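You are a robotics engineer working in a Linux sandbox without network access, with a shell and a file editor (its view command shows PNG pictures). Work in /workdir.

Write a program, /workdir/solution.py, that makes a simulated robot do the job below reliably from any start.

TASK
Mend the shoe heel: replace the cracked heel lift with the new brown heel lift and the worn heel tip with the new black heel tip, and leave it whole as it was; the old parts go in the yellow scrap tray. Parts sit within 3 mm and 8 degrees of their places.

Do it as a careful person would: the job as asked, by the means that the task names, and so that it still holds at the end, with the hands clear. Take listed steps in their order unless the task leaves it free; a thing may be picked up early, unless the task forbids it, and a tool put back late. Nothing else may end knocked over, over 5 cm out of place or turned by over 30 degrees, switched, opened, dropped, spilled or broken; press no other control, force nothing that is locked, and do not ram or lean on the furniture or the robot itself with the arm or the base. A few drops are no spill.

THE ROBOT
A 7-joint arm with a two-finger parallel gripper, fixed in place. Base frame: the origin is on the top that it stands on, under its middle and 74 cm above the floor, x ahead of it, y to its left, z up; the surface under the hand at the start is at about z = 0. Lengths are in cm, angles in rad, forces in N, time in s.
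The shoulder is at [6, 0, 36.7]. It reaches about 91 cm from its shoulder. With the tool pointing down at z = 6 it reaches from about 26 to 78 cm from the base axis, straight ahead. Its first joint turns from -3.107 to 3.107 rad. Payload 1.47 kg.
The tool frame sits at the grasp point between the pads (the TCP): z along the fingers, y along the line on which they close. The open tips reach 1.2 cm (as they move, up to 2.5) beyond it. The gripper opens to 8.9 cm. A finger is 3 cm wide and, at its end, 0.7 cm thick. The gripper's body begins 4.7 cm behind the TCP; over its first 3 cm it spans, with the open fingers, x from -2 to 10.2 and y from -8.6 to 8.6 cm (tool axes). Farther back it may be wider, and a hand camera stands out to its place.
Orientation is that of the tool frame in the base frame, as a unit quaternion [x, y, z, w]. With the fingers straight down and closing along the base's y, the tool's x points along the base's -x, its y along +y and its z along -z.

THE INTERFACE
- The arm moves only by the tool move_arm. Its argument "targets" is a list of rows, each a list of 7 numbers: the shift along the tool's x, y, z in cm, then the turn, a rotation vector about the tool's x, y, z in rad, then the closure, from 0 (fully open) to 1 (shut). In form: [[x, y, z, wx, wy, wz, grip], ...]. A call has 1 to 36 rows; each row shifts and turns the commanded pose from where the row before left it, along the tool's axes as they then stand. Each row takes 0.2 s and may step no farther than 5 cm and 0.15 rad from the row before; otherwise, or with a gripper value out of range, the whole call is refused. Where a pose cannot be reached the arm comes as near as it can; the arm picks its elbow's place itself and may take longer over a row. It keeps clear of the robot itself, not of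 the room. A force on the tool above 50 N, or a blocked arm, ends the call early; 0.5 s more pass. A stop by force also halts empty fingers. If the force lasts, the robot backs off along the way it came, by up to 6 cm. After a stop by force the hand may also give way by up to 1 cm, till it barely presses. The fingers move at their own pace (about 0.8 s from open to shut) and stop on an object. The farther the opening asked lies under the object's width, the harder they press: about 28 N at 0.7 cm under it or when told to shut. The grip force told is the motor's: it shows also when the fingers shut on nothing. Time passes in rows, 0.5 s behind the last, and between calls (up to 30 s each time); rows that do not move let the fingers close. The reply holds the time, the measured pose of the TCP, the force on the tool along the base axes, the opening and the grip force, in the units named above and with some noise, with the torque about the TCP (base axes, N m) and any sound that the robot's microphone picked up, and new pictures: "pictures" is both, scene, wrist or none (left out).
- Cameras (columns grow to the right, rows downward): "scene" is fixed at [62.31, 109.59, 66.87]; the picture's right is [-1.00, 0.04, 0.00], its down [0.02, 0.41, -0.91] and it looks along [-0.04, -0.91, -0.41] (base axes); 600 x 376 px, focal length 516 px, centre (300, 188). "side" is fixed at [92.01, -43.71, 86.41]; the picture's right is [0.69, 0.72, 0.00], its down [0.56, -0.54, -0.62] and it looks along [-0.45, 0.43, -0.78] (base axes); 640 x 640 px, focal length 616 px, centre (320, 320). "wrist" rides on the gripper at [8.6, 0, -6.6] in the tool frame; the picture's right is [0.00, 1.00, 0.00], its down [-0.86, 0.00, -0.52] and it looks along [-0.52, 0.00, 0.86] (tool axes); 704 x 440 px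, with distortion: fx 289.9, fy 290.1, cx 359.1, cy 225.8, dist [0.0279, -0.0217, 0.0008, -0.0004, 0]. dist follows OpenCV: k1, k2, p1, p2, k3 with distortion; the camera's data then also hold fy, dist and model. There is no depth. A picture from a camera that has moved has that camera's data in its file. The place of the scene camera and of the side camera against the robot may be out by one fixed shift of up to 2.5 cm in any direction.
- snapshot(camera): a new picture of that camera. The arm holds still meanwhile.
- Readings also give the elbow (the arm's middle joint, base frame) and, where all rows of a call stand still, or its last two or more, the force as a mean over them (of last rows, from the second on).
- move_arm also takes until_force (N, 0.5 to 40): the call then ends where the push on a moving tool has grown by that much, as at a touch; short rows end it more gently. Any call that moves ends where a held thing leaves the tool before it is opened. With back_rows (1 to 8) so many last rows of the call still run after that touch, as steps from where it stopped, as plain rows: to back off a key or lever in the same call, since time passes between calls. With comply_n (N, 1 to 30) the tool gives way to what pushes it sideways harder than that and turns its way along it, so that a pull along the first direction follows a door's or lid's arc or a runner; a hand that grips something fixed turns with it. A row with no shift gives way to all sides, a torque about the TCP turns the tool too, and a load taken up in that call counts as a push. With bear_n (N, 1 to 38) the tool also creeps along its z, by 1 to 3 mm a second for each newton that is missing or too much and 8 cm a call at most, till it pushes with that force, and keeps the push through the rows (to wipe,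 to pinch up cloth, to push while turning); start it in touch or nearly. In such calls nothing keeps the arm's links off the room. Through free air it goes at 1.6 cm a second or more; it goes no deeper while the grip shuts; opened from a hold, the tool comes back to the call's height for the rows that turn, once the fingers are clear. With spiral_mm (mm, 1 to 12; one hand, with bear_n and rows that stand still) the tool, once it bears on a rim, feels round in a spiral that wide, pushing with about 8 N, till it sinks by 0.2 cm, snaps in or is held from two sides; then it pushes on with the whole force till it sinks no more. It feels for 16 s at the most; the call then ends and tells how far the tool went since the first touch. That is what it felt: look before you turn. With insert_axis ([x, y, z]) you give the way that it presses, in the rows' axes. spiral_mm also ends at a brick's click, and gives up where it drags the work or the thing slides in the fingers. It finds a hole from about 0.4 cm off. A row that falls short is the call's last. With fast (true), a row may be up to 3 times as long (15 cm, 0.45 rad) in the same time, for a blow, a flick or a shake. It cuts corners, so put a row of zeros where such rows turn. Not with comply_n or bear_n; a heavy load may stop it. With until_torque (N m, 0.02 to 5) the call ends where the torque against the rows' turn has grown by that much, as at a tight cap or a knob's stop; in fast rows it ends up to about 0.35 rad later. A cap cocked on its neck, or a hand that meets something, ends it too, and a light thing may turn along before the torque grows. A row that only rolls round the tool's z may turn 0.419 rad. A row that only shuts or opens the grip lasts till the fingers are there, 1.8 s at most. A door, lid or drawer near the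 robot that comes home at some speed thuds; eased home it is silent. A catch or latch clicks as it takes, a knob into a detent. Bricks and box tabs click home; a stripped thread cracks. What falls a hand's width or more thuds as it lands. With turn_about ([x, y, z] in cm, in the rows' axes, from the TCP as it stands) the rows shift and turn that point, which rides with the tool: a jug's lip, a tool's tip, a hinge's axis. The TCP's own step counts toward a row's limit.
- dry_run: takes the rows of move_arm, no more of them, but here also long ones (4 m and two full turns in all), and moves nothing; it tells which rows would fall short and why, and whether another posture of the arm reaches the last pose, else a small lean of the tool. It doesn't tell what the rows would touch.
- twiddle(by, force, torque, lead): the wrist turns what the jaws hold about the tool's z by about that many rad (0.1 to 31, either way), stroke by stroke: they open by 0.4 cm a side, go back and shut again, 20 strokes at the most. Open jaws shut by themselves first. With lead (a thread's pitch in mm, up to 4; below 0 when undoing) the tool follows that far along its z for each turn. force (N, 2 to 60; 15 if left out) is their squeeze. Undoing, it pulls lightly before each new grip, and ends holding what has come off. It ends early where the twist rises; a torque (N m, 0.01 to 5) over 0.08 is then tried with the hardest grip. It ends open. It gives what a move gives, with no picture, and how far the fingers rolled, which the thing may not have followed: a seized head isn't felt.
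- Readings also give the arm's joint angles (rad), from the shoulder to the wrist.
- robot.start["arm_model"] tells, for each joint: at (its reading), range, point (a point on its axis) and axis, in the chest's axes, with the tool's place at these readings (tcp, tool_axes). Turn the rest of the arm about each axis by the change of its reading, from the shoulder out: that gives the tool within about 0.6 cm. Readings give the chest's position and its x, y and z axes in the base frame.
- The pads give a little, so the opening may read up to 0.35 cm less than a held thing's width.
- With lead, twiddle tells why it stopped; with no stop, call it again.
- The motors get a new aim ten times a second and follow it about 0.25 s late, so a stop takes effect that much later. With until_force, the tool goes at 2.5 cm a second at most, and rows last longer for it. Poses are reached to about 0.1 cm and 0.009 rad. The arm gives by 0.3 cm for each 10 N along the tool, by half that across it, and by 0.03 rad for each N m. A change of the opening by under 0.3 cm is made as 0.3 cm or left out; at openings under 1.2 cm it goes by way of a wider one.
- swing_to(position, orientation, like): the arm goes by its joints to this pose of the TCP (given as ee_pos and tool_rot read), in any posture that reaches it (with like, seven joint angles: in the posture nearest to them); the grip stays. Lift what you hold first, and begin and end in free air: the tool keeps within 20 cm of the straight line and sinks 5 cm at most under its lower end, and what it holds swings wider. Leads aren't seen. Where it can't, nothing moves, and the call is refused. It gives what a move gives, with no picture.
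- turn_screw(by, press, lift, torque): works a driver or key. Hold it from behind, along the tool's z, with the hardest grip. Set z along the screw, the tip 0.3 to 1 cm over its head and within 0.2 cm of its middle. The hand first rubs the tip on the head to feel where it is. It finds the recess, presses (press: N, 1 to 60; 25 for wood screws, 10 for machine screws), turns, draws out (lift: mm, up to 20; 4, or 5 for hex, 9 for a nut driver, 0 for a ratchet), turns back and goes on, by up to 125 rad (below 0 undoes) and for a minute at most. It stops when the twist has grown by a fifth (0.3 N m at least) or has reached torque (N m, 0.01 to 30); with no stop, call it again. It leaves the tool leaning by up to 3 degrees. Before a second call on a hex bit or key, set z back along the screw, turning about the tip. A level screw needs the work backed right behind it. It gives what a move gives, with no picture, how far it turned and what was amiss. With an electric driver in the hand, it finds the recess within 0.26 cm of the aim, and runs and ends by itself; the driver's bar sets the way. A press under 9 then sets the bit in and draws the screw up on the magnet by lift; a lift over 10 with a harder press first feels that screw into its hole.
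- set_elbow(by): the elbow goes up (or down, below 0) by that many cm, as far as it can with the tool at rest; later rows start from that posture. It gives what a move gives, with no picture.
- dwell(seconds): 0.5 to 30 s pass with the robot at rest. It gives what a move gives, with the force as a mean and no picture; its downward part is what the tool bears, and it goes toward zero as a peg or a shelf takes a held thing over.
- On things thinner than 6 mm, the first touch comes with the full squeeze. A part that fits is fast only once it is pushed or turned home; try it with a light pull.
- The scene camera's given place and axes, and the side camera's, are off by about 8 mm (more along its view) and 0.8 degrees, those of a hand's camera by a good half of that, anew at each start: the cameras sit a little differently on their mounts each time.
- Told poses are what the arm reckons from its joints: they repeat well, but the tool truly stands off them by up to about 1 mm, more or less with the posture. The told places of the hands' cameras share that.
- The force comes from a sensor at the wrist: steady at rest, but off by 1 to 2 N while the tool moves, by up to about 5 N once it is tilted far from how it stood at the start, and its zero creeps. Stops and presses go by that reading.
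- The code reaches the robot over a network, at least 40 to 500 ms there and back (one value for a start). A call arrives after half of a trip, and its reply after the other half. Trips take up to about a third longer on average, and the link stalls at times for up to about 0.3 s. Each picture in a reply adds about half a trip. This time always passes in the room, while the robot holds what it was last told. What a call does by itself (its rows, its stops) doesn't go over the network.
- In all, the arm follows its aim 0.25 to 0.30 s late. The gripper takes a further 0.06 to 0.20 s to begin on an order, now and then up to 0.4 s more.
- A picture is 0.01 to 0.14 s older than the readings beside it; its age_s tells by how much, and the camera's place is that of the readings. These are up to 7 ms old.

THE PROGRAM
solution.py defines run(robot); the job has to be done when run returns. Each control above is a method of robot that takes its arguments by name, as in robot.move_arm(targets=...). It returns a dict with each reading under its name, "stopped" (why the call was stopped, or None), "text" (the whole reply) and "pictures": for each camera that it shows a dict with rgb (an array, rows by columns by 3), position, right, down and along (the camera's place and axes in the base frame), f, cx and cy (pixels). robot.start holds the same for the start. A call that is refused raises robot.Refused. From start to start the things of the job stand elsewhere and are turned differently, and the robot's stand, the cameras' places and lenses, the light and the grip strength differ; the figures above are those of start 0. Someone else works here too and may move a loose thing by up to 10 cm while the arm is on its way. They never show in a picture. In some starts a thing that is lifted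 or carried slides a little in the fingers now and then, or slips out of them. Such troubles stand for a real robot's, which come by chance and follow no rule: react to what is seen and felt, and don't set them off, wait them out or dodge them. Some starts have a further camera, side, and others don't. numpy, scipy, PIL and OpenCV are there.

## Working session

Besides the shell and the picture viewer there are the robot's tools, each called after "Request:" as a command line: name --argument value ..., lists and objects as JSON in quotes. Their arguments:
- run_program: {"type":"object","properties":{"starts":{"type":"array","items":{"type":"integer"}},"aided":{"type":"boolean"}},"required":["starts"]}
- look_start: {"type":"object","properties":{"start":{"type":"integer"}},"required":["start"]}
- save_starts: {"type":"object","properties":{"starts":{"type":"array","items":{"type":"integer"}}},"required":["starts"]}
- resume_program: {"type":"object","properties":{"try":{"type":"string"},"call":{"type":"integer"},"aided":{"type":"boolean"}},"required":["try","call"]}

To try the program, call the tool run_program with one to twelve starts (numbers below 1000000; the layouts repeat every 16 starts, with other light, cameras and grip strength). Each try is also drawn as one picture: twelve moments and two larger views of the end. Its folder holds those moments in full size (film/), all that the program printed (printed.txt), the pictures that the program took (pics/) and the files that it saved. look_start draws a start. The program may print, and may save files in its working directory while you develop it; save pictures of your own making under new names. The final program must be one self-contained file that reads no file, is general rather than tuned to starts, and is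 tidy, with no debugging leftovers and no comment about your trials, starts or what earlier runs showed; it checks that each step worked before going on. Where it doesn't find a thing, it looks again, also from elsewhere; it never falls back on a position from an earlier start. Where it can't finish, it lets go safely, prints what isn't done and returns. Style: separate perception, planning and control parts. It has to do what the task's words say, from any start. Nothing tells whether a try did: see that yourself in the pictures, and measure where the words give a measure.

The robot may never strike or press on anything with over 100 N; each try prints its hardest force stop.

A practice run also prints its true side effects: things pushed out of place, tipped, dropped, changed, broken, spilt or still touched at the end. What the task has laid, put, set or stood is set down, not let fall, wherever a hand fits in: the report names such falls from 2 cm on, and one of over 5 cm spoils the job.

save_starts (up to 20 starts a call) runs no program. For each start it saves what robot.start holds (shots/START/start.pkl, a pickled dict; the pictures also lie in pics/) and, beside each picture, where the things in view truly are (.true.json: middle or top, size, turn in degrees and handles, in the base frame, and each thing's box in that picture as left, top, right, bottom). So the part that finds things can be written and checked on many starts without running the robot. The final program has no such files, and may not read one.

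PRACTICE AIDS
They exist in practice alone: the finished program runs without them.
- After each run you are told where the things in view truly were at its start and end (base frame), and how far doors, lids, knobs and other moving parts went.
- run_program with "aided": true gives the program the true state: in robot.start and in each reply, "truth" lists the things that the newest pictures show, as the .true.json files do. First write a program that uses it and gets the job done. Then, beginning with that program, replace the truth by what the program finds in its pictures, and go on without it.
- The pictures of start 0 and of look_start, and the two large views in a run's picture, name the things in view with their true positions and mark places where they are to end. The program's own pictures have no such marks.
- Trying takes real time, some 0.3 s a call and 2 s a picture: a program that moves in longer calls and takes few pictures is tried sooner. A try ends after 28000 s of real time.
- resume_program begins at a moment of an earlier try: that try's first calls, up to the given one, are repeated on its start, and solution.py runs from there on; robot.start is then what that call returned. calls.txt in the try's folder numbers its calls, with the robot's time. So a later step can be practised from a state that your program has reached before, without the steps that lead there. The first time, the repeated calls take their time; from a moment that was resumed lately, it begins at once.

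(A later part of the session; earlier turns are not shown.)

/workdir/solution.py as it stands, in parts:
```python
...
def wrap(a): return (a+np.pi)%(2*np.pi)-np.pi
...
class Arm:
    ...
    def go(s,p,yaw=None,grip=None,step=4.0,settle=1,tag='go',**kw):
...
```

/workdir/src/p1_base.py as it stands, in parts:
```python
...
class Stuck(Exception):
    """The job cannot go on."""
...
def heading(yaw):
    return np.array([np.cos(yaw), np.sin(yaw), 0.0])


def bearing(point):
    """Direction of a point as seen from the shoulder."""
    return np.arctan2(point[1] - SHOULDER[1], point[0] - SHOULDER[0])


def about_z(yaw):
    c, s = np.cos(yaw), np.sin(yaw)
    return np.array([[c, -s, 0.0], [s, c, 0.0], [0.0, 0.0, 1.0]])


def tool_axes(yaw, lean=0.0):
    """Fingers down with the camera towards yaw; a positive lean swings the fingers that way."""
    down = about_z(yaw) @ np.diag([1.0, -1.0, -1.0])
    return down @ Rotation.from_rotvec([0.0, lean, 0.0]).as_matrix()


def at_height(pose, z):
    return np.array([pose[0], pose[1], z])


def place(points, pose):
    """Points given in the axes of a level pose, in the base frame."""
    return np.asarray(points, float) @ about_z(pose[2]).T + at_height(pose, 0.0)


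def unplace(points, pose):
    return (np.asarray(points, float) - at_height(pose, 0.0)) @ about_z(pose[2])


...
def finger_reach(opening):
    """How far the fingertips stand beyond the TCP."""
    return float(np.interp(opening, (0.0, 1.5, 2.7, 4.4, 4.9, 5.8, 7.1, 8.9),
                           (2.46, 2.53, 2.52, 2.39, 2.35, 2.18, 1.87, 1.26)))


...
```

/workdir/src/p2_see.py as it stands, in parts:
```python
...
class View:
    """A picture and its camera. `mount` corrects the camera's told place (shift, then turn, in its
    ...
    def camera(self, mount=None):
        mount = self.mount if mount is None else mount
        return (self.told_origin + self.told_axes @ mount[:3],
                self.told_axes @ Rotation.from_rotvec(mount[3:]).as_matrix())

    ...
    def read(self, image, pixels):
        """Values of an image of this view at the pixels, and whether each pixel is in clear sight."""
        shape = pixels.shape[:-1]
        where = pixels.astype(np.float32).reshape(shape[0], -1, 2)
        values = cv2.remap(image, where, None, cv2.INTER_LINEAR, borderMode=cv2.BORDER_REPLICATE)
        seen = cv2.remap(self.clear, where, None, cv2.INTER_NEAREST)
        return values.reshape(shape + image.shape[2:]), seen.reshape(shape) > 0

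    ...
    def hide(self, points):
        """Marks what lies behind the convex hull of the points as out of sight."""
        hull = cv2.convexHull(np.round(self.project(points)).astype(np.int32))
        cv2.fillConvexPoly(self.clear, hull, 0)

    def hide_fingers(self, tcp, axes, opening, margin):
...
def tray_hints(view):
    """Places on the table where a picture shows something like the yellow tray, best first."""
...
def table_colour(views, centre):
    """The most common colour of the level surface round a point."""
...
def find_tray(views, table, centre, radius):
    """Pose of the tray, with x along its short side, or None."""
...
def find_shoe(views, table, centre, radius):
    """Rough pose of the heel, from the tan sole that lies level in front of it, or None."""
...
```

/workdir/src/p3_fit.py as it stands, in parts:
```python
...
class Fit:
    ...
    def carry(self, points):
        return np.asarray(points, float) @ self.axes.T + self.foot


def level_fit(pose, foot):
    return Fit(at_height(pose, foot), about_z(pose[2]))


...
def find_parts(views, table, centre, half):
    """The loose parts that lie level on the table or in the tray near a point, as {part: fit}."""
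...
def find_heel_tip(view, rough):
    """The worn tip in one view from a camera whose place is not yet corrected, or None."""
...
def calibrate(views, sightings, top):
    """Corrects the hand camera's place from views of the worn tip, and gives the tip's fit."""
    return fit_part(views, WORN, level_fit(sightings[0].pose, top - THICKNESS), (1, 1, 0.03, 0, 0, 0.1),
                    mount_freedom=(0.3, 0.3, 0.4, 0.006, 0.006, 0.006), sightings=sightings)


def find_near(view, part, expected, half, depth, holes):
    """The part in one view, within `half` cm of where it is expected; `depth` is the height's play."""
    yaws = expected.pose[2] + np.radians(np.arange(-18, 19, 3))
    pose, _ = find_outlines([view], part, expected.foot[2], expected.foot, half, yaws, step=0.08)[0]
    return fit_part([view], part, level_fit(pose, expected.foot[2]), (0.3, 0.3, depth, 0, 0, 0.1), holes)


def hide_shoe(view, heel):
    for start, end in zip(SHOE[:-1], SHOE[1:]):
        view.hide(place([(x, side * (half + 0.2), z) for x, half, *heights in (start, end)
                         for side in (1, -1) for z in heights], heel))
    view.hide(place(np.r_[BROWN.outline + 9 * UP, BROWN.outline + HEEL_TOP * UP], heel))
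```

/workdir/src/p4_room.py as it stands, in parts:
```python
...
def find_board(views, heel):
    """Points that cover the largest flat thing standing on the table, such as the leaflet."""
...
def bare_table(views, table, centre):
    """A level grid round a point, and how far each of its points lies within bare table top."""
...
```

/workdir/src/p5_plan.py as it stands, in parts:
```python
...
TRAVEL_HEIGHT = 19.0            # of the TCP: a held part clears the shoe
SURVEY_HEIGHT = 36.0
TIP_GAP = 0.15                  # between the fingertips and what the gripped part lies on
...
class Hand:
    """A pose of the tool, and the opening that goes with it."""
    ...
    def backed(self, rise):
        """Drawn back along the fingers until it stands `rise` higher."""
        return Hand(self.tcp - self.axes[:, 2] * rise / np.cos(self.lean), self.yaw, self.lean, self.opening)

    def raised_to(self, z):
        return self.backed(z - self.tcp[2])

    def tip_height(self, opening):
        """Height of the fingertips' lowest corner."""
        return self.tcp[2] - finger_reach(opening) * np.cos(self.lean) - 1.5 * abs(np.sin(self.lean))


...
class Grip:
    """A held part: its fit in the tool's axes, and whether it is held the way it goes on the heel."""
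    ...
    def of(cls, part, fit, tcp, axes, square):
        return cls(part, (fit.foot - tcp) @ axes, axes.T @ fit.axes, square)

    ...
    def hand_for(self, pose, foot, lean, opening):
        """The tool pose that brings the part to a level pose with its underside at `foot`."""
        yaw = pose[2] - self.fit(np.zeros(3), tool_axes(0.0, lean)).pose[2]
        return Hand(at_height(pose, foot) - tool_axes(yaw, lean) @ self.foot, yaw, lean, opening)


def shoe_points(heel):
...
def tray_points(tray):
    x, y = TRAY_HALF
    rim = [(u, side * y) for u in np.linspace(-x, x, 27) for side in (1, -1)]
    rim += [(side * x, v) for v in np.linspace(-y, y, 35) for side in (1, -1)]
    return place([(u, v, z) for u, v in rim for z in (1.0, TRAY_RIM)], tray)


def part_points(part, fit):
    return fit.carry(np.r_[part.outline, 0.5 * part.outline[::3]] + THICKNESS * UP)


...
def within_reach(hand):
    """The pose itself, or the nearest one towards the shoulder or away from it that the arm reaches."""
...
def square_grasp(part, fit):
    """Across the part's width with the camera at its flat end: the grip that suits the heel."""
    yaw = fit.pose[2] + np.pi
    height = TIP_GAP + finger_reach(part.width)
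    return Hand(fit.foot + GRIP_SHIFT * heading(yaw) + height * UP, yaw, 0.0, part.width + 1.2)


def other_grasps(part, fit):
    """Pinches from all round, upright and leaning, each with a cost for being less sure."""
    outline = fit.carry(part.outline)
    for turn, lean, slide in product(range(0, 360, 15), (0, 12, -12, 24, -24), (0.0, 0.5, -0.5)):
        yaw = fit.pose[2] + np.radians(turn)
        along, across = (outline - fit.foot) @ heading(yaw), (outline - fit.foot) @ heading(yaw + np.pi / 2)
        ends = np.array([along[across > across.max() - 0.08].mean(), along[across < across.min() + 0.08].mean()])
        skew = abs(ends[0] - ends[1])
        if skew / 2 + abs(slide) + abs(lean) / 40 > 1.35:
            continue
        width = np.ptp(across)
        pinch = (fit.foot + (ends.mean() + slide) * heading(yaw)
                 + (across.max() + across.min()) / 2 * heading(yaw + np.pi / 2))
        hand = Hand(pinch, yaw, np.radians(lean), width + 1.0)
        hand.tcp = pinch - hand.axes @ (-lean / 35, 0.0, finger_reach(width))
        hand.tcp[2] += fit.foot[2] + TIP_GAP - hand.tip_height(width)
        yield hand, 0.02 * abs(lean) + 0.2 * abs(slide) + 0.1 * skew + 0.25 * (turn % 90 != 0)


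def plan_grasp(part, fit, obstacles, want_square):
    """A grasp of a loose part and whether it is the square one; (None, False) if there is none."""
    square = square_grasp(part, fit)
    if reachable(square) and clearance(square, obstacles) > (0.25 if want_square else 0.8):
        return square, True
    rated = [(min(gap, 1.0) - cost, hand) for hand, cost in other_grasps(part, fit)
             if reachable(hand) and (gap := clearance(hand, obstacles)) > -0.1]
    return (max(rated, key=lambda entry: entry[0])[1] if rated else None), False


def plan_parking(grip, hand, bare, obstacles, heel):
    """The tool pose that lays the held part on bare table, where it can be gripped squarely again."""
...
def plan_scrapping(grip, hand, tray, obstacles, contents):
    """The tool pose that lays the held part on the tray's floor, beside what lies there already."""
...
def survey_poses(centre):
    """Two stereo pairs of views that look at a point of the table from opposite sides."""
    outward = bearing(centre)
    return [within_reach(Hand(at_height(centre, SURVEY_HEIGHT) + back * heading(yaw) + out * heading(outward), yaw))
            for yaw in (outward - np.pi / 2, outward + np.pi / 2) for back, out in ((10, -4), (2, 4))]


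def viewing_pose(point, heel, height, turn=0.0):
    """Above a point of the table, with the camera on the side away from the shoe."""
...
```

View /workdir/view/a.png

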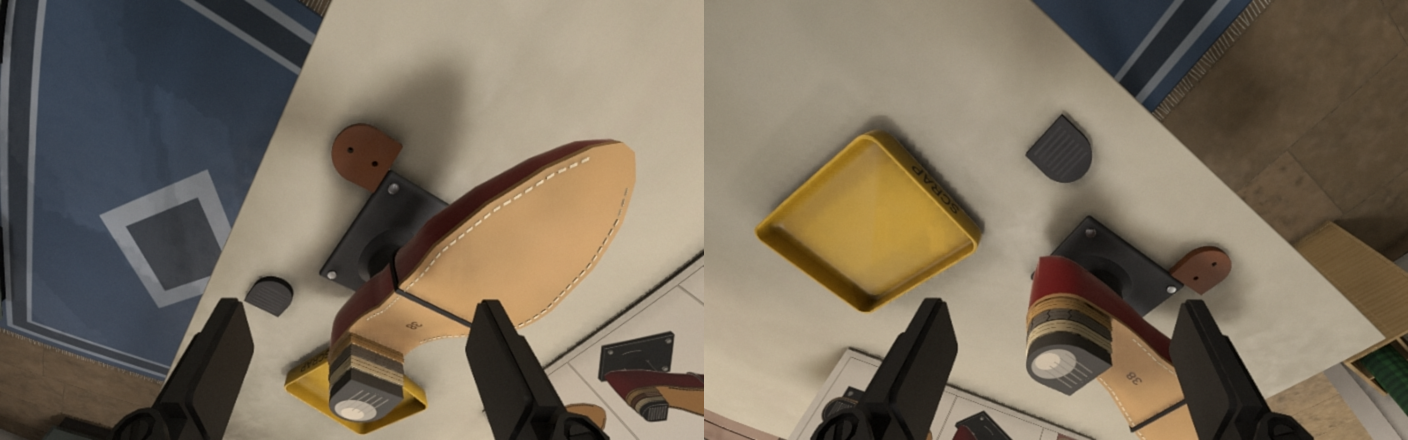

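```bash
cd /workdir/src; python - <<'E'
s=open('p5_plan.py').read()
a=s.index('def other_grasps'); b=s.index('def plan_grasp')
s=s[:a]+'''def other_grasps(part, fit):
    """Pinches from all round, upright and leaning, each with a cost for being less sure."""
    outline = part.outline @ fit.axes.T
    for turn, lean, slide in product(range(0, 360, 10), (0, 10, -10, 20, -20, 30, -30), (0.0, 0.5, -0.5)):
        yaw = fit.pose[2] + np.radians(turn)
        along, across = outline @ heading(yaw), outline @ heading(yaw + np.pi / 2)
        under_pads = across[np.abs(along - slide) < 2.0]
        width = np.ptp(under_pads)
        pinch = fit.foot + slide * heading(yaw) + (under_pads.max() - width / 2) * heading(yaw + np.pi / 2)
        hand = Hand(pinch, yaw, np.radians(lean), width + 1.0)
        hand.tcp = pinch - hand.axes @ (-lean / 35, 0.0, finger_reach(width))
        hand.tcp[2] += fit.foot[2] + TIP_GAP - hand.tip_height(width)
        yield hand, 0.02 * abs(lean) + abs(slide) * (0.2 + abs(lean) / 60) + 0.3 * abs(np.sin(2 * np.radians(turn)))


'''+s[b:]
open('p5_plan.py','w').write(s)
E
cat > p6_arm.py <<'E'

# ==================================================================================================
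# Control
# ==================================================================================================

class Dropped(Exception):
    """The held part has left the fingers."""


class Arm:
    """Moves the tool through poses in the base frame, and notices when a held part is lost."""

    def __init__(self, robot):
        self.robot = robot
        self.mount = np.zeros(6)
        self.grip = None
        self._read(robot.start)
        self.aim, self.aim_axes = self.tcp.copy(), self.axes.copy()
        self.closure = float(np.clip(1 - self.opening / FULL_OPENING, 0, 1))

    def _read(self, reply):
        self.tcp = np.array(reply["ee_pos"], float)
        self.axes = Rotation.from_quat(reply["tool_rot"]).as_matrix()
        self.force = np.array(reply["wrist_force"], float)
        self.opening = float(reply["opening"])
        self.roll = float(reply["joint angles"][-1])
        self.stopped = reply.get("stopped")
        self.heard = " ".join(line for line in reply.get("text", "").splitlines() if line.startswith("heard"))

    @property
    def hand(self):
        """The commanded pose."""
        closing, fingers = self.aim_axes[:, 1], self.aim_axes[:, 2]
        yaw = np.arctan2(closing[0], -closing[1])
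        return Hand(self.aim.copy(), yaw, np.arctan2(fingers @ heading(yaw), -fingers[2]), self.opening)

    def _send(self, rows, guard=None):
        """Runs rows of shift and turn, and keeps track of the commanded pose."""
        start = self.aim.copy()
        options = {} if guard is None else {"until_force": float(guard)}
        self._read(self.robot.move_arm(targets=[[*map(float, row), self.closure] for row in rows], **options))
        for row in rows:
            self.aim = self.aim + self.aim_axes @ row[:3]
            self.aim_axes = self.aim_axes @ Rotation.from_rotvec(row[3:]).as_matrix()
        way = self.aim - start
        if self.stopped and "on the row" in self.stopped and way @ way > 1e-9:
            self.aim = start + way * ((self.tcp - start) @ way) / (way @ way)
        elif self.stopped:
            self.aim, self.aim_axes = self.tcp.copy(), self.axes.copy()
        if np.linalg.norm(self.force) < 2.5:
            lag = self.tcp - self.aim
            self.aim += lag - np.clip(lag, -0.09, 0.09)
            lag = Rotation.from_matrix(self.axes @ self.aim_axes.T).as_rotvec()
            self.aim_axes = Rotation.from_rotvec(lag - np.clip(lag, -0.007, 0.007)).as_matrix() @ self.aim_axes
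        if self.grip and (self.opening < self.held_width - 0.9 or "left the tool" in (self.stopped or "")):
            raise Dropped

    def move(self, target, step=3.0, guard=None):
        """Goes straight to a pose, turning the way that the last joint allows. False if stopped."""
        now = self.hand
        roll = self.roll + wrap(bearing(now.tcp) - now.yaw - self.roll)
        turn = wrap(bearing(target.tcp) - bearing(now.tcp)) - (wrap(bearing(target.tcp) - target.yaw) - roll)
        if abs(wrap(turn)) < 0.3:
            turn = wrap(turn)
        swing = np.hypot(turn, target.lean - now.lean)
        count = max(1, int(np.ceil(max(np.linalg.norm(target.tcp - now.tcp) / step, swing / 0.13) - 1e-6)))
        rows, axes = [], self.aim_axes
        for share in np.arange(1, count + 1) / count:
            ahead = tool_axes(now.yaw + share * turn, now.lean + share * (target.lean - now.lean))
            rows.append(np.r_[(target.tcp - now.tcp) @ axes / count, Rotation.from_matrix(axes.T @ ahead).as_rotvec()])
            axes = ahead
        rows.append(np.zeros(6))
        for first in range(0, len(rows), 36):
            self._send(rows[first:first + 36], guard)
            if self.stopped:
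                return False
        return True

    def shift(self, offset, step=3.0, guard=None):
        hand = self.hand
        return self.move(Hand(hand.tcp + offset, hand.yaw, hand.lean), step, guard)

    def rise(self, height=TRAVEL_HEIGHT):
        """Draws back along the fingers, if the tool is lower than the height."""
        if self.aim[2] < height - 0.3:
            self.move(self.hand.raised_to(height), step=2.0)

    def travel(self, target):
        """Goes over everything on the table to a pose, and comes down on it along the fingers,
        feeling for anything in the way. False if it did not get there."""
        self.rise()
        above = target if target.tcp[2] >= TRAVEL_HEIGHT else within_reach(target.raised_to(TRAVEL_HEIGHT))
        arrived = self.move(above) and (above is target or self.move(target, step=0.5, guard=7.0))
        return arrived and np.linalg.norm(self.tcp - target.tcp) < 0.35

    def lower(self, distance, guard):
        """Sinks gently until something is touched. False if nothing is within the distance."""
        return not self.shift(-distance * UP, step=0.1, guard=guard)

    def open(self, width):
        self.grip = None
        self.closure = float(np.clip(1 - width / FULL_OPENING, 0, 1))
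        self._send([np.zeros(6)] * 2)

    def shut(self):
        self.open(0.0)

    def hold(self, grip):
        self.grip, self.held_width = grip, self.opening

    def touch(self, point, yaw):
        """The height of a surface near a point, felt with the shut fingers; None if none is felt."""
        self.shut()
        reach = finger_reach(0.0)
        if not (self.travel(Hand(point + (reach + 1.2) * UP, yaw)) and self.lower(2.4, guard=3.0)):
            return None
        return self.tcp[2] - reach

    def strain(self, sign, limit, sound):
        """Pulls up (sign 1) or presses down (-1) harder step by step, giving way to side forces,
        until the sound is heard or the force falls away. False if the limit comes first."""
        start, peak = self.aim[2], 0.0
        while abs(self.aim[2] - start) < 3.5:
            load = -sign * self.force[2]
            if load > limit:
                return False
            if peak > 6.0 and load < 0.4 * peak or sign > 0 and load < 3.0 and self.tcp[2] - start > 0.7:
                return True
            peak = max(peak, load)
            aside = np.clip(self.force / 60, -0.15, 0.15) * (np.abs(self.force) > 2.0) * (1, 1, 0)
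            finished = self.shift(aside + sign * (0.2 if load < limit - 8 else 0.1) * UP)
            if sound in self.heard:
                return True
            if not finished:
                return False
        return False

    def look(self):
        """A picture from the hand camera, with the fingers marked as hiding what is behind them."""
        view = View(self.robot.snapshot(camera="wrist")["pictures"]["wrist"], self.mount)
        view.hide_fingers(self.tcp, self.axes, self.opening, 0.15 if self.mount.any() else 0.5)
        return view

E
cat > p7_job.py <<'E'

# ==================================================================================================
# The job
# ==================================================================================================

def with_margin(points, margin):
    return np.c_[points, np.full(len(points), margin)]


class Repair:
    """What is known of the table, and the steps of the repair."""

    def __init__(self, robot):
        self.robot = robot
        self.arm = Arm(robot)
        self.table = None               # colour of the table top
        self.bare = None                # map of where the table top is free
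        self.board = np.zeros((0, 3))   # points on the leaflet
        self.tray = self.heel = None    # level poses
        self.top = HEEL_TOP
        self.on_heel = [CRACKED, CREAM, WORN]
        self.loose = {}                 # part: where it was last seen

    def steps(self):
        return [("find the shoe and the tray", self.get_bearings),
                ("put the worn heel tip in the tray", lambda: self.transfer(WORN, self.scrap)),
                ("lay the cream heel lift aside", lambda: self.transfer(CREAM, self.park)),
                ("put the cracked heel lift in the tray", lambda: self.transfer(CRACKED, self.scrap)),
                ("fit the brown heel lift", lambda: self.transfer(BROWN, self.seat)),
                ("put the cream heel lift back", lambda: self.transfer(CREAM, self.seat)),
                ("fit the black heel tip", lambda: self.transfer(BLACK, self.seat)),
                ("press the tip home", self.press_home),
                ("check the heel and the tray", self.inspect)]

    # ---- Getting to know the table ---------------------------------------------------------------

    def get_bearings(self):
        views = self.survey()
        self.measure_heel()
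        self.board = find_board(views, self.heel)
        for view in views:
            self.mask(view)
        self.tray = find_tray(views, self.table, self.tray, 3.0)[0]
        self.bare = bare_table(views, self.table, self.tray)
        self.loose = find_parts(views, self.table, (self.tray[:2] + self.heel[:2]) / 2, 32.0)

    def views_of(self, centre):
        views = []
        for hand in survey_poses(centre):
            self.arm.move(hand)
            views.append(self.arm.look())
        return views

    def survey(self):
        """Finds the tray and the shoe, wherever the first pictures point and then all round."""
        pictures = self.robot.start["pictures"]
        hints = [tray_hints(View(pictures[name])) for name in ("side", "wrist", "scene") if name in pictures]
        places = [hint[0] for hint in hints if hint] + [50 * heading(a) for a in (0.0, -0.7, -1.4, 0.7, 1.4)]
        self.arm.open(FULL_OPENING)
        self.arm.rise(SURVEY_HEIGHT)
        for centre in places:
            views = self.views_of(centre)
            self.table = table_colour(views, centre)
            self.tray = find_tray(views, self.table, centre, 25.0)[0]
            if self.tray is None:
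                continue
            if np.hypot(*(self.tray[:2] - centre[:2])) > 10:
                views += self.views_of(self.tray)
            self.heel = find_shoe(views, self.table, self.tray, 30.0)[0]
            if self.heel is not None:
                return views
        raise Stuck("the shoe and the tray are not to be seen")

    def measure_heel(self):
        """Fixes the heel's pose, and the hand camera's true place with it, from views all round."""
        views, sightings = [], []
        self.arm.move(within_reach(Hand(at_height(self.heel, SURVEY_HEIGHT - 5), self.heel[2] + np.pi)))
        for turn, back, height in ((0.0, 0.0, 23.0), (1.3, 1.0, 18.5), (-1.3, 1.0, 18.5), (0.0, -3.0, 20.0),
                                   (0.0, 0.7, 18.0), (0.7, 0.0, 21.0), (-0.7, 0.0, 21.0), (0.0, -1.0, 26.0)):
            yaw = self.heel[2] + np.pi + turn
            self.arm.move(within_reach(Hand(at_height(self.heel, height) + back * heading(yaw), yaw)))
            view = self.arm.look()
            sighting = find_heel_tip(view, self.heel)
            if sighting is not None:
                views.append(view)
                sightings.append(sighting)
                self.heel = np.mean([self.heel, self.heel + wrap(sighting.pose - self.heel)], axis=0)
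            if len(views) == 5:
                break
        if len(views) < 3:
            raise Stuck("the heel tip is not to be made out")
        self.heel = calibrate(views, sightings, self.top).pose
        self.top = self.feel_heel()
        fit = calibrate(views, sightings, self.top)
        if fit.support < 0.6:
            raise Stuck("the views of the heel do not agree")
        self.heel = fit.pose

    def feel_heel(self):
        height = self.arm.touch(at_height(self.heel, self.top), self.heel[2] + np.pi)
        if height is None:
            raise Stuck("the top of the heel is not where it is seen")
        return height

    def seat_of(self, part):
        return level_fit(self.heel, self.top - THICKNESS * (part.level + 1))

    def mask(self, view):
        """Marks what the shoe, the leaflet and a held part hide in a view."""
        hide_shoe(view, self.heel)
        ahead = self.board[(self.board - view.origin) @ view.camera()[1][:, 2] > 3.0]
        if len(ahead):
            view.hide(ahead)
        if self.arm.grip:
            outline = 1.1 * self.arm.grip.part.outline
            view.hide(self.arm.grip.fit(self.arm.tcp, self.arm.axes).carry(np.r_[outline, outline + THICKNESS * UP]))
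        return view

    def obstacles(self, besides):
        return np.concatenate([with_margin(shoe_points(self.heel), 0.2), with_margin(tray_points(self.tray), 0.4),
                               with_margin(self.board, 1.5)]
                              + [with_margin(part_points(part, fit), 0.2)
                                 for part, fit in self.loose.items() if part is not besides])

    def in_tray(self, fit):
        return bool(np.all(np.abs(unplace(fit.foot, self.tray)[:2]) < TRAY_HALF - 1.5))

    # ---- Looking again ---------------------------------------------------------------------------

    def scan(self, point, height, turn=0.0):
        """Looks down on a point and notes the loose parts seen there."""
        self.arm.travel(viewing_pose(point, self.heel, height, turn))
        view = self.mask(self.arm.look())
        seen = find_parts([view], self.table, point, 0.6 * height)
        self.loose.update(seen)
        return view, seen

    def locate(self, part):
        """Finds a loose part: where it was last seen, then from higher up, then all over the table."""
        self.arm.rise()
        self.arm.open(FULL_OPENING)
        last = self.loose.pop(part, None)
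        looks = [] if last is None else [(last.foot, TRAVEL_HEIGHT, 0.0), (last.foot, 28.0, 1.5), (last.foot, 28.0, -1.5)]
        looks += [(place([x, y, 0.0], self.heel), 30.0, 0.0)
                  for x, y in ((-8, -8), (8, -4), (24, -4), (24, 14), (8, 12), (-8, 10), (-24, 8), (-24, -6))]
        for point, height, turn in looks:
            if part in self.scan(point, height, turn)[1]:
                if height == TRAVEL_HEIGHT or part in self.scan(self.loose[part].foot, TRAVEL_HEIGHT)[1]:
                    return self.loose[part]
        raise Stuck(f"the {part.name} is not to be found")

    def locate_tray(self):
        """Looks at the tray from above, from other sides too if it is not plain to see."""
        for height, turn in ((TRAVEL_HEIGHT + 3, 0.0), (30.0, 1.2), (SURVEY_HEIGHT, -1.2), (SURVEY_HEIGHT, 2.4)):
            hand = viewing_pose(self.tray, self.heel, height, turn)
            self.arm.travel(Hand(hand.tcp, hand.yaw, self.arm.hand.lean))
            view = self.mask(self.arm.look())
            pose = find_tray([view], self.table, self.tray, 14.0)[0]
            if pose is not None:
                pose[2] = self.tray[2] + wrap(2 * (pose[2] - self.tray[2])) / 2
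                for part, fit in self.loose.items():
                    if self.in_tray(fit):
                        self.loose[part] = Fit(place(unplace(fit.foot, self.tray), pose),
                                               about_z(pose[2] - self.tray[2]) @ fit.axes)
                self.tray = pose
                return view
        raise Stuck("the tray is not to be found")

    def view_heel(self):
        """The part that shows on top of the heel, where the stack should end."""
        expected = self.seat_of(self.on_heel[-1])
        self.arm.travel(Hand(at_height(self.heel, TRAVEL_HEIGHT), self.heel[2] + np.pi))
        view = self.arm.look()
        return view, find_near(view, self.on_heel[-1], expected, 0.8, 0.05, False)

    # ---- Taking hold -----------------------------------------------------------------------------

    def transfer(self, part, deliver):
        """Takes a part from wherever it is and delivers it; starts over if it is lost on the way."""
        for _ in range(6):
            try:
                if part in self.on_heel:
                    self.take_off(part)
                else:
                    self.pick_up(part, deliver == self.seat)
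                if deliver(part):
                    return
            except Dropped:
                print(f"the {part.name} slipped out of the fingers")
                self.loose[part] = level_fit(self.arm.grip.fit(self.arm.tcp, self.arm.axes).pose, 0.0)
                self.arm.open(part.width + 1.5)
        raise Stuck(f"the {part.name} could not be brought to its place")

    def take_off(self, part):
        """Draws the top part of the heel off its pins."""
        arm, seat = self.arm, self.seat_of(part)
        hand = square_grasp(part, seat)
        arm.rise(self.top + 3.5)
        arm.open(hand.opening)
        view, fit = self.view_heel()
        if not arm.travel(hand):
            raise Stuck(f"the fingers do not get round the {part.name}")
        arm.shut()
        if abs(arm.opening - part.width + 0.1) > 0.45:
            raise Stuck(f"the fingers do not close on the {part.name}")
        arm.hold(Grip.of(part, seat, arm.tcp, arm.axes, True))
        if not arm.strain(1, 44.0, "pop"):
            raise Stuck(f"the {part.name} does not come off")
        self.on_heel.remove(part)
        arm.move(hand.raised_to(self.top + 3.2), step=0.4)
        arm.rise()

    def pick_up(self, part, want_square):
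        """Picks up a loose part; if it cannot be gripped as needed, lays it on free table first."""
        arm = self.arm
        for _ in range(8):
            fit = self.locate(part)
            hand, square = plan_grasp(part, fit, self.obstacles(part), want_square)
            if hand is None:
                raise Stuck(f"the hand does not fit in where the {part.name} lies")
            if not self.pinch(part, fit, hand, square):
                continue
            if square or not want_square:
                return
            self.park(part)
        raise Stuck(f"the {part.name} could not be gripped")

    def pinch(self, part, fit, hand, square):
        """Closes the fingers on a loose part and lifts it. False if it is not there any more."""
        arm = self.arm
        arm.open(hand.opening)
        if not arm.travel(hand.backed(3.0)):
            return False
        again = find_near(arm.look(), part, fit, 1.0, 0.05, part.has_holes)
        if again.support < 0.55 or np.abs(wrap(again.pose - fit.pose)).max() > 0.7:
            return False
        floor = TRAY_FLOOR if self.in_tray(fit) else 0.0
        hand = Hand(hand.tcp + (again.foot - fit.foot) * (1, 1, 0) + (floor - fit.foot[2]) * UP,
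                    hand.yaw + wrap(again.pose[2] - fit.pose[2]), hand.lean, hand.opening)
        if not arm.move(hand.backed(0.3), step=0.4, guard=5.0) or not arm.lower(1.2, guard=3.0):
            return False
        touched = arm.hand.tip_height(arm.opening)
        if abs(touched - floor) > 0.4:
            return False
        arm.shift((touched + TIP_GAP - arm.hand.tip_height(hand.opening - 1.1)) * UP)
        arm.shut()
        if not part.width - 0.8 < arm.opening < hand.opening - 0.3:
            arm.open(hand.opening)
            return False
        arm.hold(Grip.of(part, level_fit(again.pose, touched), arm.tcp, arm.axes, square))
        del self.loose[part]
        arm.move(arm.hand.backed(2.0), step=0.5)
        arm.rise()
        return True

    # ---- Putting down ----------------------------------------------------------------------------

    def set_down(self, hand, floor):
        """Lowers the held part until it rests, and lets go. False if something is in the way."""
        arm, part = self.arm, self.arm.grip.part
        if not (arm.travel(hand.backed(1.5)) and arm.lower(2.3, guard=3.0)):
            arm.rise()
            return False
        fit = arm.grip.fit(arm.tcp, arm.axes)
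        self.loose[part] = level_fit(fit.pose, floor)
        arm.open(arm.opening + 1.1)
        arm.move(arm.hand.backed(2.0), step=0.5)
        arm.rise()
        return True

    def park(self, part):
        arm = self.arm
        for _ in range(3):
            hand = plan_parking(arm.grip, arm.hand, self.bare, self.obstacles(part), self.heel)
            if hand is not None and self.set_down(hand, 0.0):
                return True
        raise Stuck(f"there is no free place for the {part.name}")

    def scrap(self, part):
        arm = self.arm
        for _ in range(3):
            self.locate_tray()
            contents = [fit for fit in self.loose.values() if self.in_tray(fit)]
            hand = plan_scrapping(arm.grip, arm.hand, self.tray, self.obstacles(part), contents)
            if hand is not None and self.set_down(hand, TRAY_FLOOR):
                fit = self.locate(part)
                return self.in_tray(fit)
        raise Stuck(f"the {part.name} cannot be laid in the tray")

    def seat(self, part):
        """Lowers the held part over the pins until it lies on the heel."""
        arm, seat = self.arm, self.seat_of(part)
        arm.travel(arm.grip.hand_for(self.heel, self.top + 2.5, 0.0, arm.opening))
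        seen = find_near(arm.look(), part, arm.grip.fit(arm.tcp, arm.axes), 1.0, 0.05, part.has_holes)
        arm.grip = Grip.of(part, seen, arm.tcp, arm.axes, True)
        for offset in ((0, 0), (0.25, 0), (-0.25, 0), (0, 0.25), (0, -0.25), (0.5, 0), (-0.5, 0)):
            pose = [*place([*offset, 0.0], self.heel)[:2], self.heel[2]]
            arm.move(arm.grip.hand_for(pose, self.top + 0.2, 0.0, arm.opening), step=0.5, guard=8.0)
            arm.lower(self.top - seat.foot[2] + 0.9, guard=8.0)
            if arm.grip.fit(arm.tcp, arm.axes).foot[2] - seat.foot[2] < (0.6 if part.has_holes else 0.3):
                self.on_heel.append(part)
                arm.open(part.width + 1.3)
                arm.rise()
                view, fit = self.view_heel()
                return True
            arm.move(arm.hand.raised_to(arm.grip.hand_for(pose, self.top + 0.2, 0.0, 0.0).tcp[2]), step=0.5)
        raise Stuck(f"the {part.name} does not go onto the pins")

    def press_home(self):
        arm = self.arm
        self.feel_heel()
        snapped = arm.strain(-1, 43.0, "snap")
        arm.rise(self.top + 4.0)
        height = self.feel_heel()
        arm.rise()
        if not snapped and height > self.top + 0.1:
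            raise Stuck("the tip does not snap home")

    def inspect(self):
        self.arm.open(FULL_OPENING)
        self.view_heel()
        self.locate_tray()

    def withdraw(self):
        """Lays down whatever is held, and takes the hand clear."""
        arm = self.arm
        try:
            if arm.grip:
                arm.rise()
                self.park(arm.grip.part)
        except (Stuck, Dropped):
            pass
        arm.open(min(arm.opening + 1.2, FULL_OPENING))
        arm.rise(SURVEY_HEIGHT - 6)


def run(robot):
    repair = Repair(robot)
    steps = repair.steps()
    try:
        while steps:
            steps[0][1]()
            steps.pop(0)
        print("The heel is mended.")
    except (Stuck, robot.Refused) as trouble:
        print(f"Stopped: {trouble}. Not done: {'; '.join(name for name, _ in steps)}.")
    repair.withdraw()
E
cat > ../dev/dbg.py <<'E'

# ---- development wrapper ----
import pickle as _pk, traceback as _tb, time as _tm
_run=run
class _Rec:
    def __init__(s,robot):
        s._r=robot; s.start=robot.start; s.Refused=robot.Refused; s.calls=[]; s.T={}; s.notes=[]; s.last=robot.start
    def __getattr__(s,n):
        f=getattr(s._r,n)
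        def g(**k):
            r=f(**k); s.calls.append((n,k,r))
            if 'ee_pos' in r: s.last=r
            for t in r.get('truth',[]) if n=='snapshot' else []: s.T[t['name']]=t
            return r
        return g
def _f(x):
    if isinstance(x,Part): return x.name.split()[0]
    if isinstance(x,Fit): return f"Fit({np.round(x.foot,2)} {np.degrees(x.pose[2]):.1f} s{x.support:.2f} v{x.in_sight:.2f})"
    if isinstance(x,Hand): return f"Hand({np.round(x.tcp,2)} {np.degrees(x.yaw):.0f} {np.degrees(x.lean):.0f})"
    if isinstance(x,View): return 'view'
    if isinstance(x,dict): return '{'+', '.join(_f(k)+':'+_f(v) for k,v in x.items())+'}'
    if isinstance(x,(tuple,list)): return '('+', '.join(map(_f,x))+')' if len(x)<5 else '[..]'
    if isinstance(x,np.ndarray): return str(np.round(x,2)) if x.size<8 else 'arr'
    if isinstance(x,(float,np.floating)): return f'{x:.2f}'
    if callable(x): return x.__name__
    return str(x) if isinstance(x,(str,int,bool,np.bool_,type(None))) else ''
def run(robot):
    rec=_Rec(robot); depth=[0]; undo=[]
    def note(t): rec.notes.append(f"[{len(rec.calls)} t{rec.last['time']:.0f}] "+' '*depth[0]+t)
    def trace(owner,name,show=True):
        f=owner[name] if isinstance(owner,dict) else getattr(owner,name)
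        def g(*a,**k):
            if show: note(name+' '+' '.join(map(_f,a))[:150])
            depth[0]+=1
            try: r=f(*a,**k)
            except Exception as e: depth[0]-=1; note(f'{name} raised {e!r}'); raise
            depth[0]-=1
            if r is not None or not show:
                t=''
                if name in('find_near',):
                    T=rec.T.get(a[1].name); t=f" {_f(a[1])} exp {_f(a[2])}"+(f" truth {T['centre']} {T['yaw']} {T['tilt']}" if T else '')
                if name in('lower','strain'): t=f" tcp {rec.last['ee_pos']} F {rec.last['wrist_force']}"
                note(f'{name} -> {_f(r)}{t}')
            return r
        g.__name__=name; undo.append((owner,name,f))
        if isinstance(owner,dict): owner[name]=g
        else: setattr(owner,name,g)
    for n,f in list(vars(Repair).items()):
        if callable(f) and n not in('__init__','steps','mask','obstacles','in_tray','seat_of','views_of','scan'): trace(Repair,n)
    for n in ('lower','strain','touch'): trace(Arm,n,False)
    for n in ('find_near','find_parts','find_tray','find_shoe','calibrate','plan_grasp'): trace(globals(),n,False)
    try: _run(rec)
    except Exception: note(_tb.format_exc()); print(_tb.format_exc()[-600:])
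    for o,n,f in undo:
        if isinstance(o,dict): o[n]=f
        else: setattr(o,n,f)
    if not getattr(robot,'replay',False):
        _pk.dump((robot.start,rec.calls),open('calls.pkl','wb')); open('notes.txt','w').write('\n'.join(rec.notes)+'\n')
    else: robot.notes=rec.notes
    print('calls',len(rec.calls),'time',rec.last['time'])
E
cat > ../dev/build.sh <<'E'
#!/bin/bash
cd /workdir; cat src/p*.py > solution.py; [ "$1" = final ] || cat dev/dbg.py >> solution.py; python -c "import ast;ast.parse(open('solution.py').read())"
E
chmod +x ../dev/build.sh; ../dev/build.sh; cd ../dev; python t9.py | cut -c1-130
```

```text
0 ['brown', 'black'] brown sq0.8 SQUARE black sq8.7 SQUARE | park [-5. 15.] 4.4 | scrap (-3.6, 120, 1.2) (3.6, -105, 1.3) 0.2
1 ['black', 'brown'] brown sq1.7 SQUARE black sq5.0 SQUARE | park [19. 21.] 4.5 | scrap (3.6, -120, 1.2) (-3.6, -105, 1.2) 0.2
2 ['black', 'brown'] brown sq-1.1 turn 0 lean 0 gap 2.2 black sq5.8 SQUARE | park [25.  7.] 5.9 | scrap (3.6, -105, 1.3) (-3.6, 15
3 ['black', 'brown'] brown sq-0.2 turn 90 lean 0 gap 0.9 black sq1.2 SQUARE | park [29. -2.] 5.9 | scrap (3.6, -120, 1.2) (-3.6, -
4 ['black', 'brown'] brown sq1.3 SQUARE black sq6.1 SQUARE | park [-7. 16.] 4.0 | scrap (3.6, -120, 1.2) (-3.6, -105, 1.3) 0.2
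5 ['brown', 'black'] brown sq1.7 SQUARE black sq-1.2 turn 90 lean -10 gap 1.2 | park [-8. 15.] 3.9 | scrap (-3.6, 120, 1.2) (3.6, 
6 ['black', 'brown'] brown sq-1.0 turn -90 lean 0 gap 1.3 black sq3.3 SQUARE | park [-2. 15.] 4.2 | scrap (-3.6, 120, 1.2) (3.6, 1
7 ['black', 'brown'] brown sq-1.2 turn 130 lean -20 gap 1.0 black sq3.1 SQUARE | park [-10.  15.] 4.1 | scrap (3.6, 105, 1.3) (-3.
8 ['black', 'brown'] brown sq-1.4 turn 90 lean -10 gap 1.3 black sq5.3 SQUARE | park [-4. 15.] 4.2 | scrap (-3.6, 120, 1.2) (3.6, 
9 ['black', 'brown'] brown sq0.0 turn -90 lean 0 gap 2.1 black sq4.5 SQUARE | park [-7. 14.] 3.1 | scrap (-3.6, 120, 1.2) (3.6, 10
10 ['black', 'brown'] brown sq0.7 SQUARE black sq4.5 SQUARE | park [-4. 15.] 4.4 | scrap (3.6, -120, 1.2) (-3.6, -90, 1.7) 0.2
11 ['brown', 'black'] brown sq3.8 SQUARE black sq1.0 turn 90 lean 0 gap 3.2 | park [37. 14.] 5.2 | scrap (-3.6, 120, 1.2) (3.6, -1
12 ['black', 'brown'] brown sq4.5 SQUARE black sq4.5 SQUARE | park [33.  8.] 5.9 | scrap (-3.6, 120, 1.2) (3.6, 105, 1.3) 0.2
13 ['black', 'brown'] brown sq6.0 SQUARE black sq-1.0 turn 0 lean 0 gap 1.5 | park [-10.  16.] 4.7 | scrap (3.6, -120, 1.2) (-3.6,
14 ['brown', 'black'] brown sq2.3 turn 140 lean 10 gap 0.9 black sq7.4 SQUARE | park [-12.  16.] 4.3 | scrap (-3.6, 120, 1.2) (3.6
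15 ['black', 'brown'] brown sq-1.6 turn 20 lean -20 gap 0.2 black sq2.1 SQUARE | park [-1. 15.] 4.3 | scrap (3.6, -120, 1.2) (-3.6
```

Request:
run_program --starts '[0]' --aided true

```text
start 0: the program ran to its end; ended at 382 s after 190 calls; force stops 0; side effects: none; picture: runs/013_start0/film.png
truly, at the start (base frame, cm): beige heel lift middle [57.2, -4.9, 10.1], turned 135.0 degrees; brown heel lift middle [57.0, 5.2, 0.5], turned -22.0 degrees; cream heel lift middle [57.2, -4.9, 11.9], turned 135.0 degrees; black heel tip middle [40.9, 20.0, 0.5], turned -127.0 degrees; cracked heel lift middle [57.2, -4.9, 11.0], turned 135.0 degrees; worn heel tip middle [57.2, -4.9, 12.8], turned 135.0 degrees; heel scrap top [41.5, -3.0, 0.4], turned 135.0 degrees; leaflet middle [31.4, -36.1, 13.3], turned 122.0 degrees; yellow scrap tray middle [41.5, -3.0, 1.3], turned 135.0 degrees
truly, at the end (base frame, cm): beige heel lift middle [57.2, -4.9, 10.1], turned 135.0 degrees; brown heel lift middle [57.2, -4.9, 11.0], turned 135.0 degrees; cream heel lift middle [57.2, -4.9, 11.9], turned 135.0 degrees; black heel tip middle [57.2, -4.9, 12.8], turned 135.0 degrees; cracked heel lift middle [39.0, -5.8, 0.9], turned 30.0 degrees; worn heel tip middle [44.1, -0.6, 0.9], turned 15.0 degrees; heel scrap top [41.5, -3.0, 0.4], turned 135.0 degrees; yellow scrap tray middle [41.5, -3.0, 1.3], turned 135.0 degrees; leaflet middle [31.4, -36.1, 13.3], turned 122.0 degrees
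The heel is mended.
calls 190 time 381.9
```

```bash
cd /workdir; ls src runs/013_start0; cut -c1-190 runs/013_start0/notes.txt
```

```text
runs/013_start0:
calls.txt
film
film.png
pics
printed.txt
solution.py

src:
p1_base.py
p2_see.py
p3_fit.py
p4_room.py
p5_plan.py
p6_arm.py
p7_job.pycut: runs/013_start0/notes.txt: No such file or directory
```

```bash
cd /workdir; cat runs/013_start0/printed.txt; ls -la . runs/013_start0 runs/012_start8 | head -70; tail -30 solution.py; find / -name "calls.pkl" -o -name notes.txt 2>/dev/null | head
```

```text
The heel is mended.
calls 190 time 381.9
.:
total 104
drwxr-xr-x  9 agent agent  4096 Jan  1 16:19 .
drwxr-xr-x 22 root  root   4096 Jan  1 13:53 ..
drwxr-xr-x  2 agent agent  4096 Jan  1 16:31 dev
drwxr-xr-x  2 agent agent  4096 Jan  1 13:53 pics
drwxr-xr-x 28 agent agent  4096 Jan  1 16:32 runs
drwxr-xr-x 18 agent agent  4096 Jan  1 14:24 shots
-rw-r--r--  1 agent agent 66363 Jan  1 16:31 solution.py
drwxr-xr-x  2 agent agent  4096 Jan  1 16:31 src
drwxr-xr-x  3 agent agent  4096 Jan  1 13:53 start0
drwxr-xr-x  2 agent agent  4096 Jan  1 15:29 view

runs/012_start8:
total 15092
drwxr-xr-x  4 agent agent     4096 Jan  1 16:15 .
drwxr-xr-x 28 agent agent     4096 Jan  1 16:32 ..
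-rw-r--r--  1 agent agent      537 Jan  1  1970 calls.txt
drwxr-xr-x  2 agent agent     4096 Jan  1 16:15 film
-rw-r--r--  1 agent agent  1376996 Jan  1  1970 film.png
-rw-r--r--  1 agent agent 14039898 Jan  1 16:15 log.pkl
drwxr-xr-x  2 agent agent     4096 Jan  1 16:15 pics
-rw-r--r--  1 agent agent       59 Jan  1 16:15 printed.txt
-rw-r--r--  1 agent agent     4582 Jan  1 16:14 solution.py

runs/013_start0:
total 1656
drwxr-xr-x  4 agent agent    4096 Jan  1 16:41 .
drwxr-xr-x 28 agent agent    4096 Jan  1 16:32 ..
-rw-r--r--  1 agent agent    3827 Jan  1  1970 calls.txt
drwxr-xr-x  2 agent agent    4096 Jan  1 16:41 film
-rw-r--r--  1 agent agent 1599573 Jan  1  1970 film.png
drwxr-xr-x  2 agent agent    4096 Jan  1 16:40 pics
-rw-r--r--  1 agent agent      41 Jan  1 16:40 printed.txt
-rw-r--r--  1 agent agent   66363 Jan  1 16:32 solution.py
        f=owner[name] if isinstance(owner,dict) else getattr(owner,name)
        def g(*a,**k):
            if show: note(name+' '+' '.join(map(_f,a))[:150])
            depth[0]+=1
            try: r=f(*a,**k)
            except Exception as e: depth[0]-=1; note(f'{name} raised {e!r}'); raise
            depth[0]-=1
            if r is not None or not show:
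                t=''
                if name in('find_near',):
                    T=rec.T.get(a[1].name); t=f" {_f(a[1])} exp {_f(a[2])}"+(f" truth {T['centre']} {T['yaw']} {T['tilt']}" if T else '')
                if name in('lower','strain'): t=f" tcp {rec.last['ee_pos']} F {rec.last['wrist_force']}"
                note(f'{name} -> {_f(r)}{t}')
            return r
        g.__name__=name; undo.append((owner,name,f))
        if isinstance(owner,dict): owner[name]=g
        else: setattr(owner,name,g)
    for n,f in list(vars(Repair).items()):
        if callable(f) and n not in('__init__','steps','mask','obstacles','in_tray','seat_of','views_of','scan'): trace(Repair,n)
    for n in ('lower','strain','touch'): trace(Arm,n,False)
    for n in ('find_near','find_parts','find_tray','find_shoe','calibrate','plan_grasp'): trace(globals(),n,False)
    try: _run(rec)
    except Exception: note(_tb.format_exc()); print(_tb.format_exc()[-600:])
    for o,n,f in undo:
        if isinstance(o,dict): o[n]=f
        else: setattr(o,n,f)
    if not getattr(robot,'replay',False):
        _pk.dump((robot.start,rec.calls),open('calls.pkl','wb')); open('notes.txt','w').write('\n'.join(rec.notes)+'\n')
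    else: robot.notes=rec.notes
    print('calls',len(rec.calls),'time',rec.last['time'])
```

```bash
cd /workdir; sed -i "s/if not getattr(robot,'replay',False):/if not globals().get('REPLAY'):/" dev/dbg.py; dev/build.sh; cat runs/013_start0/calls.txt | head -5
```

```text
1 1.1 s move_arm
2 2.3 s move_arm
3 5.5 s move_arm
4 5.6 s snapshot
5 7.3 s move_arm
```

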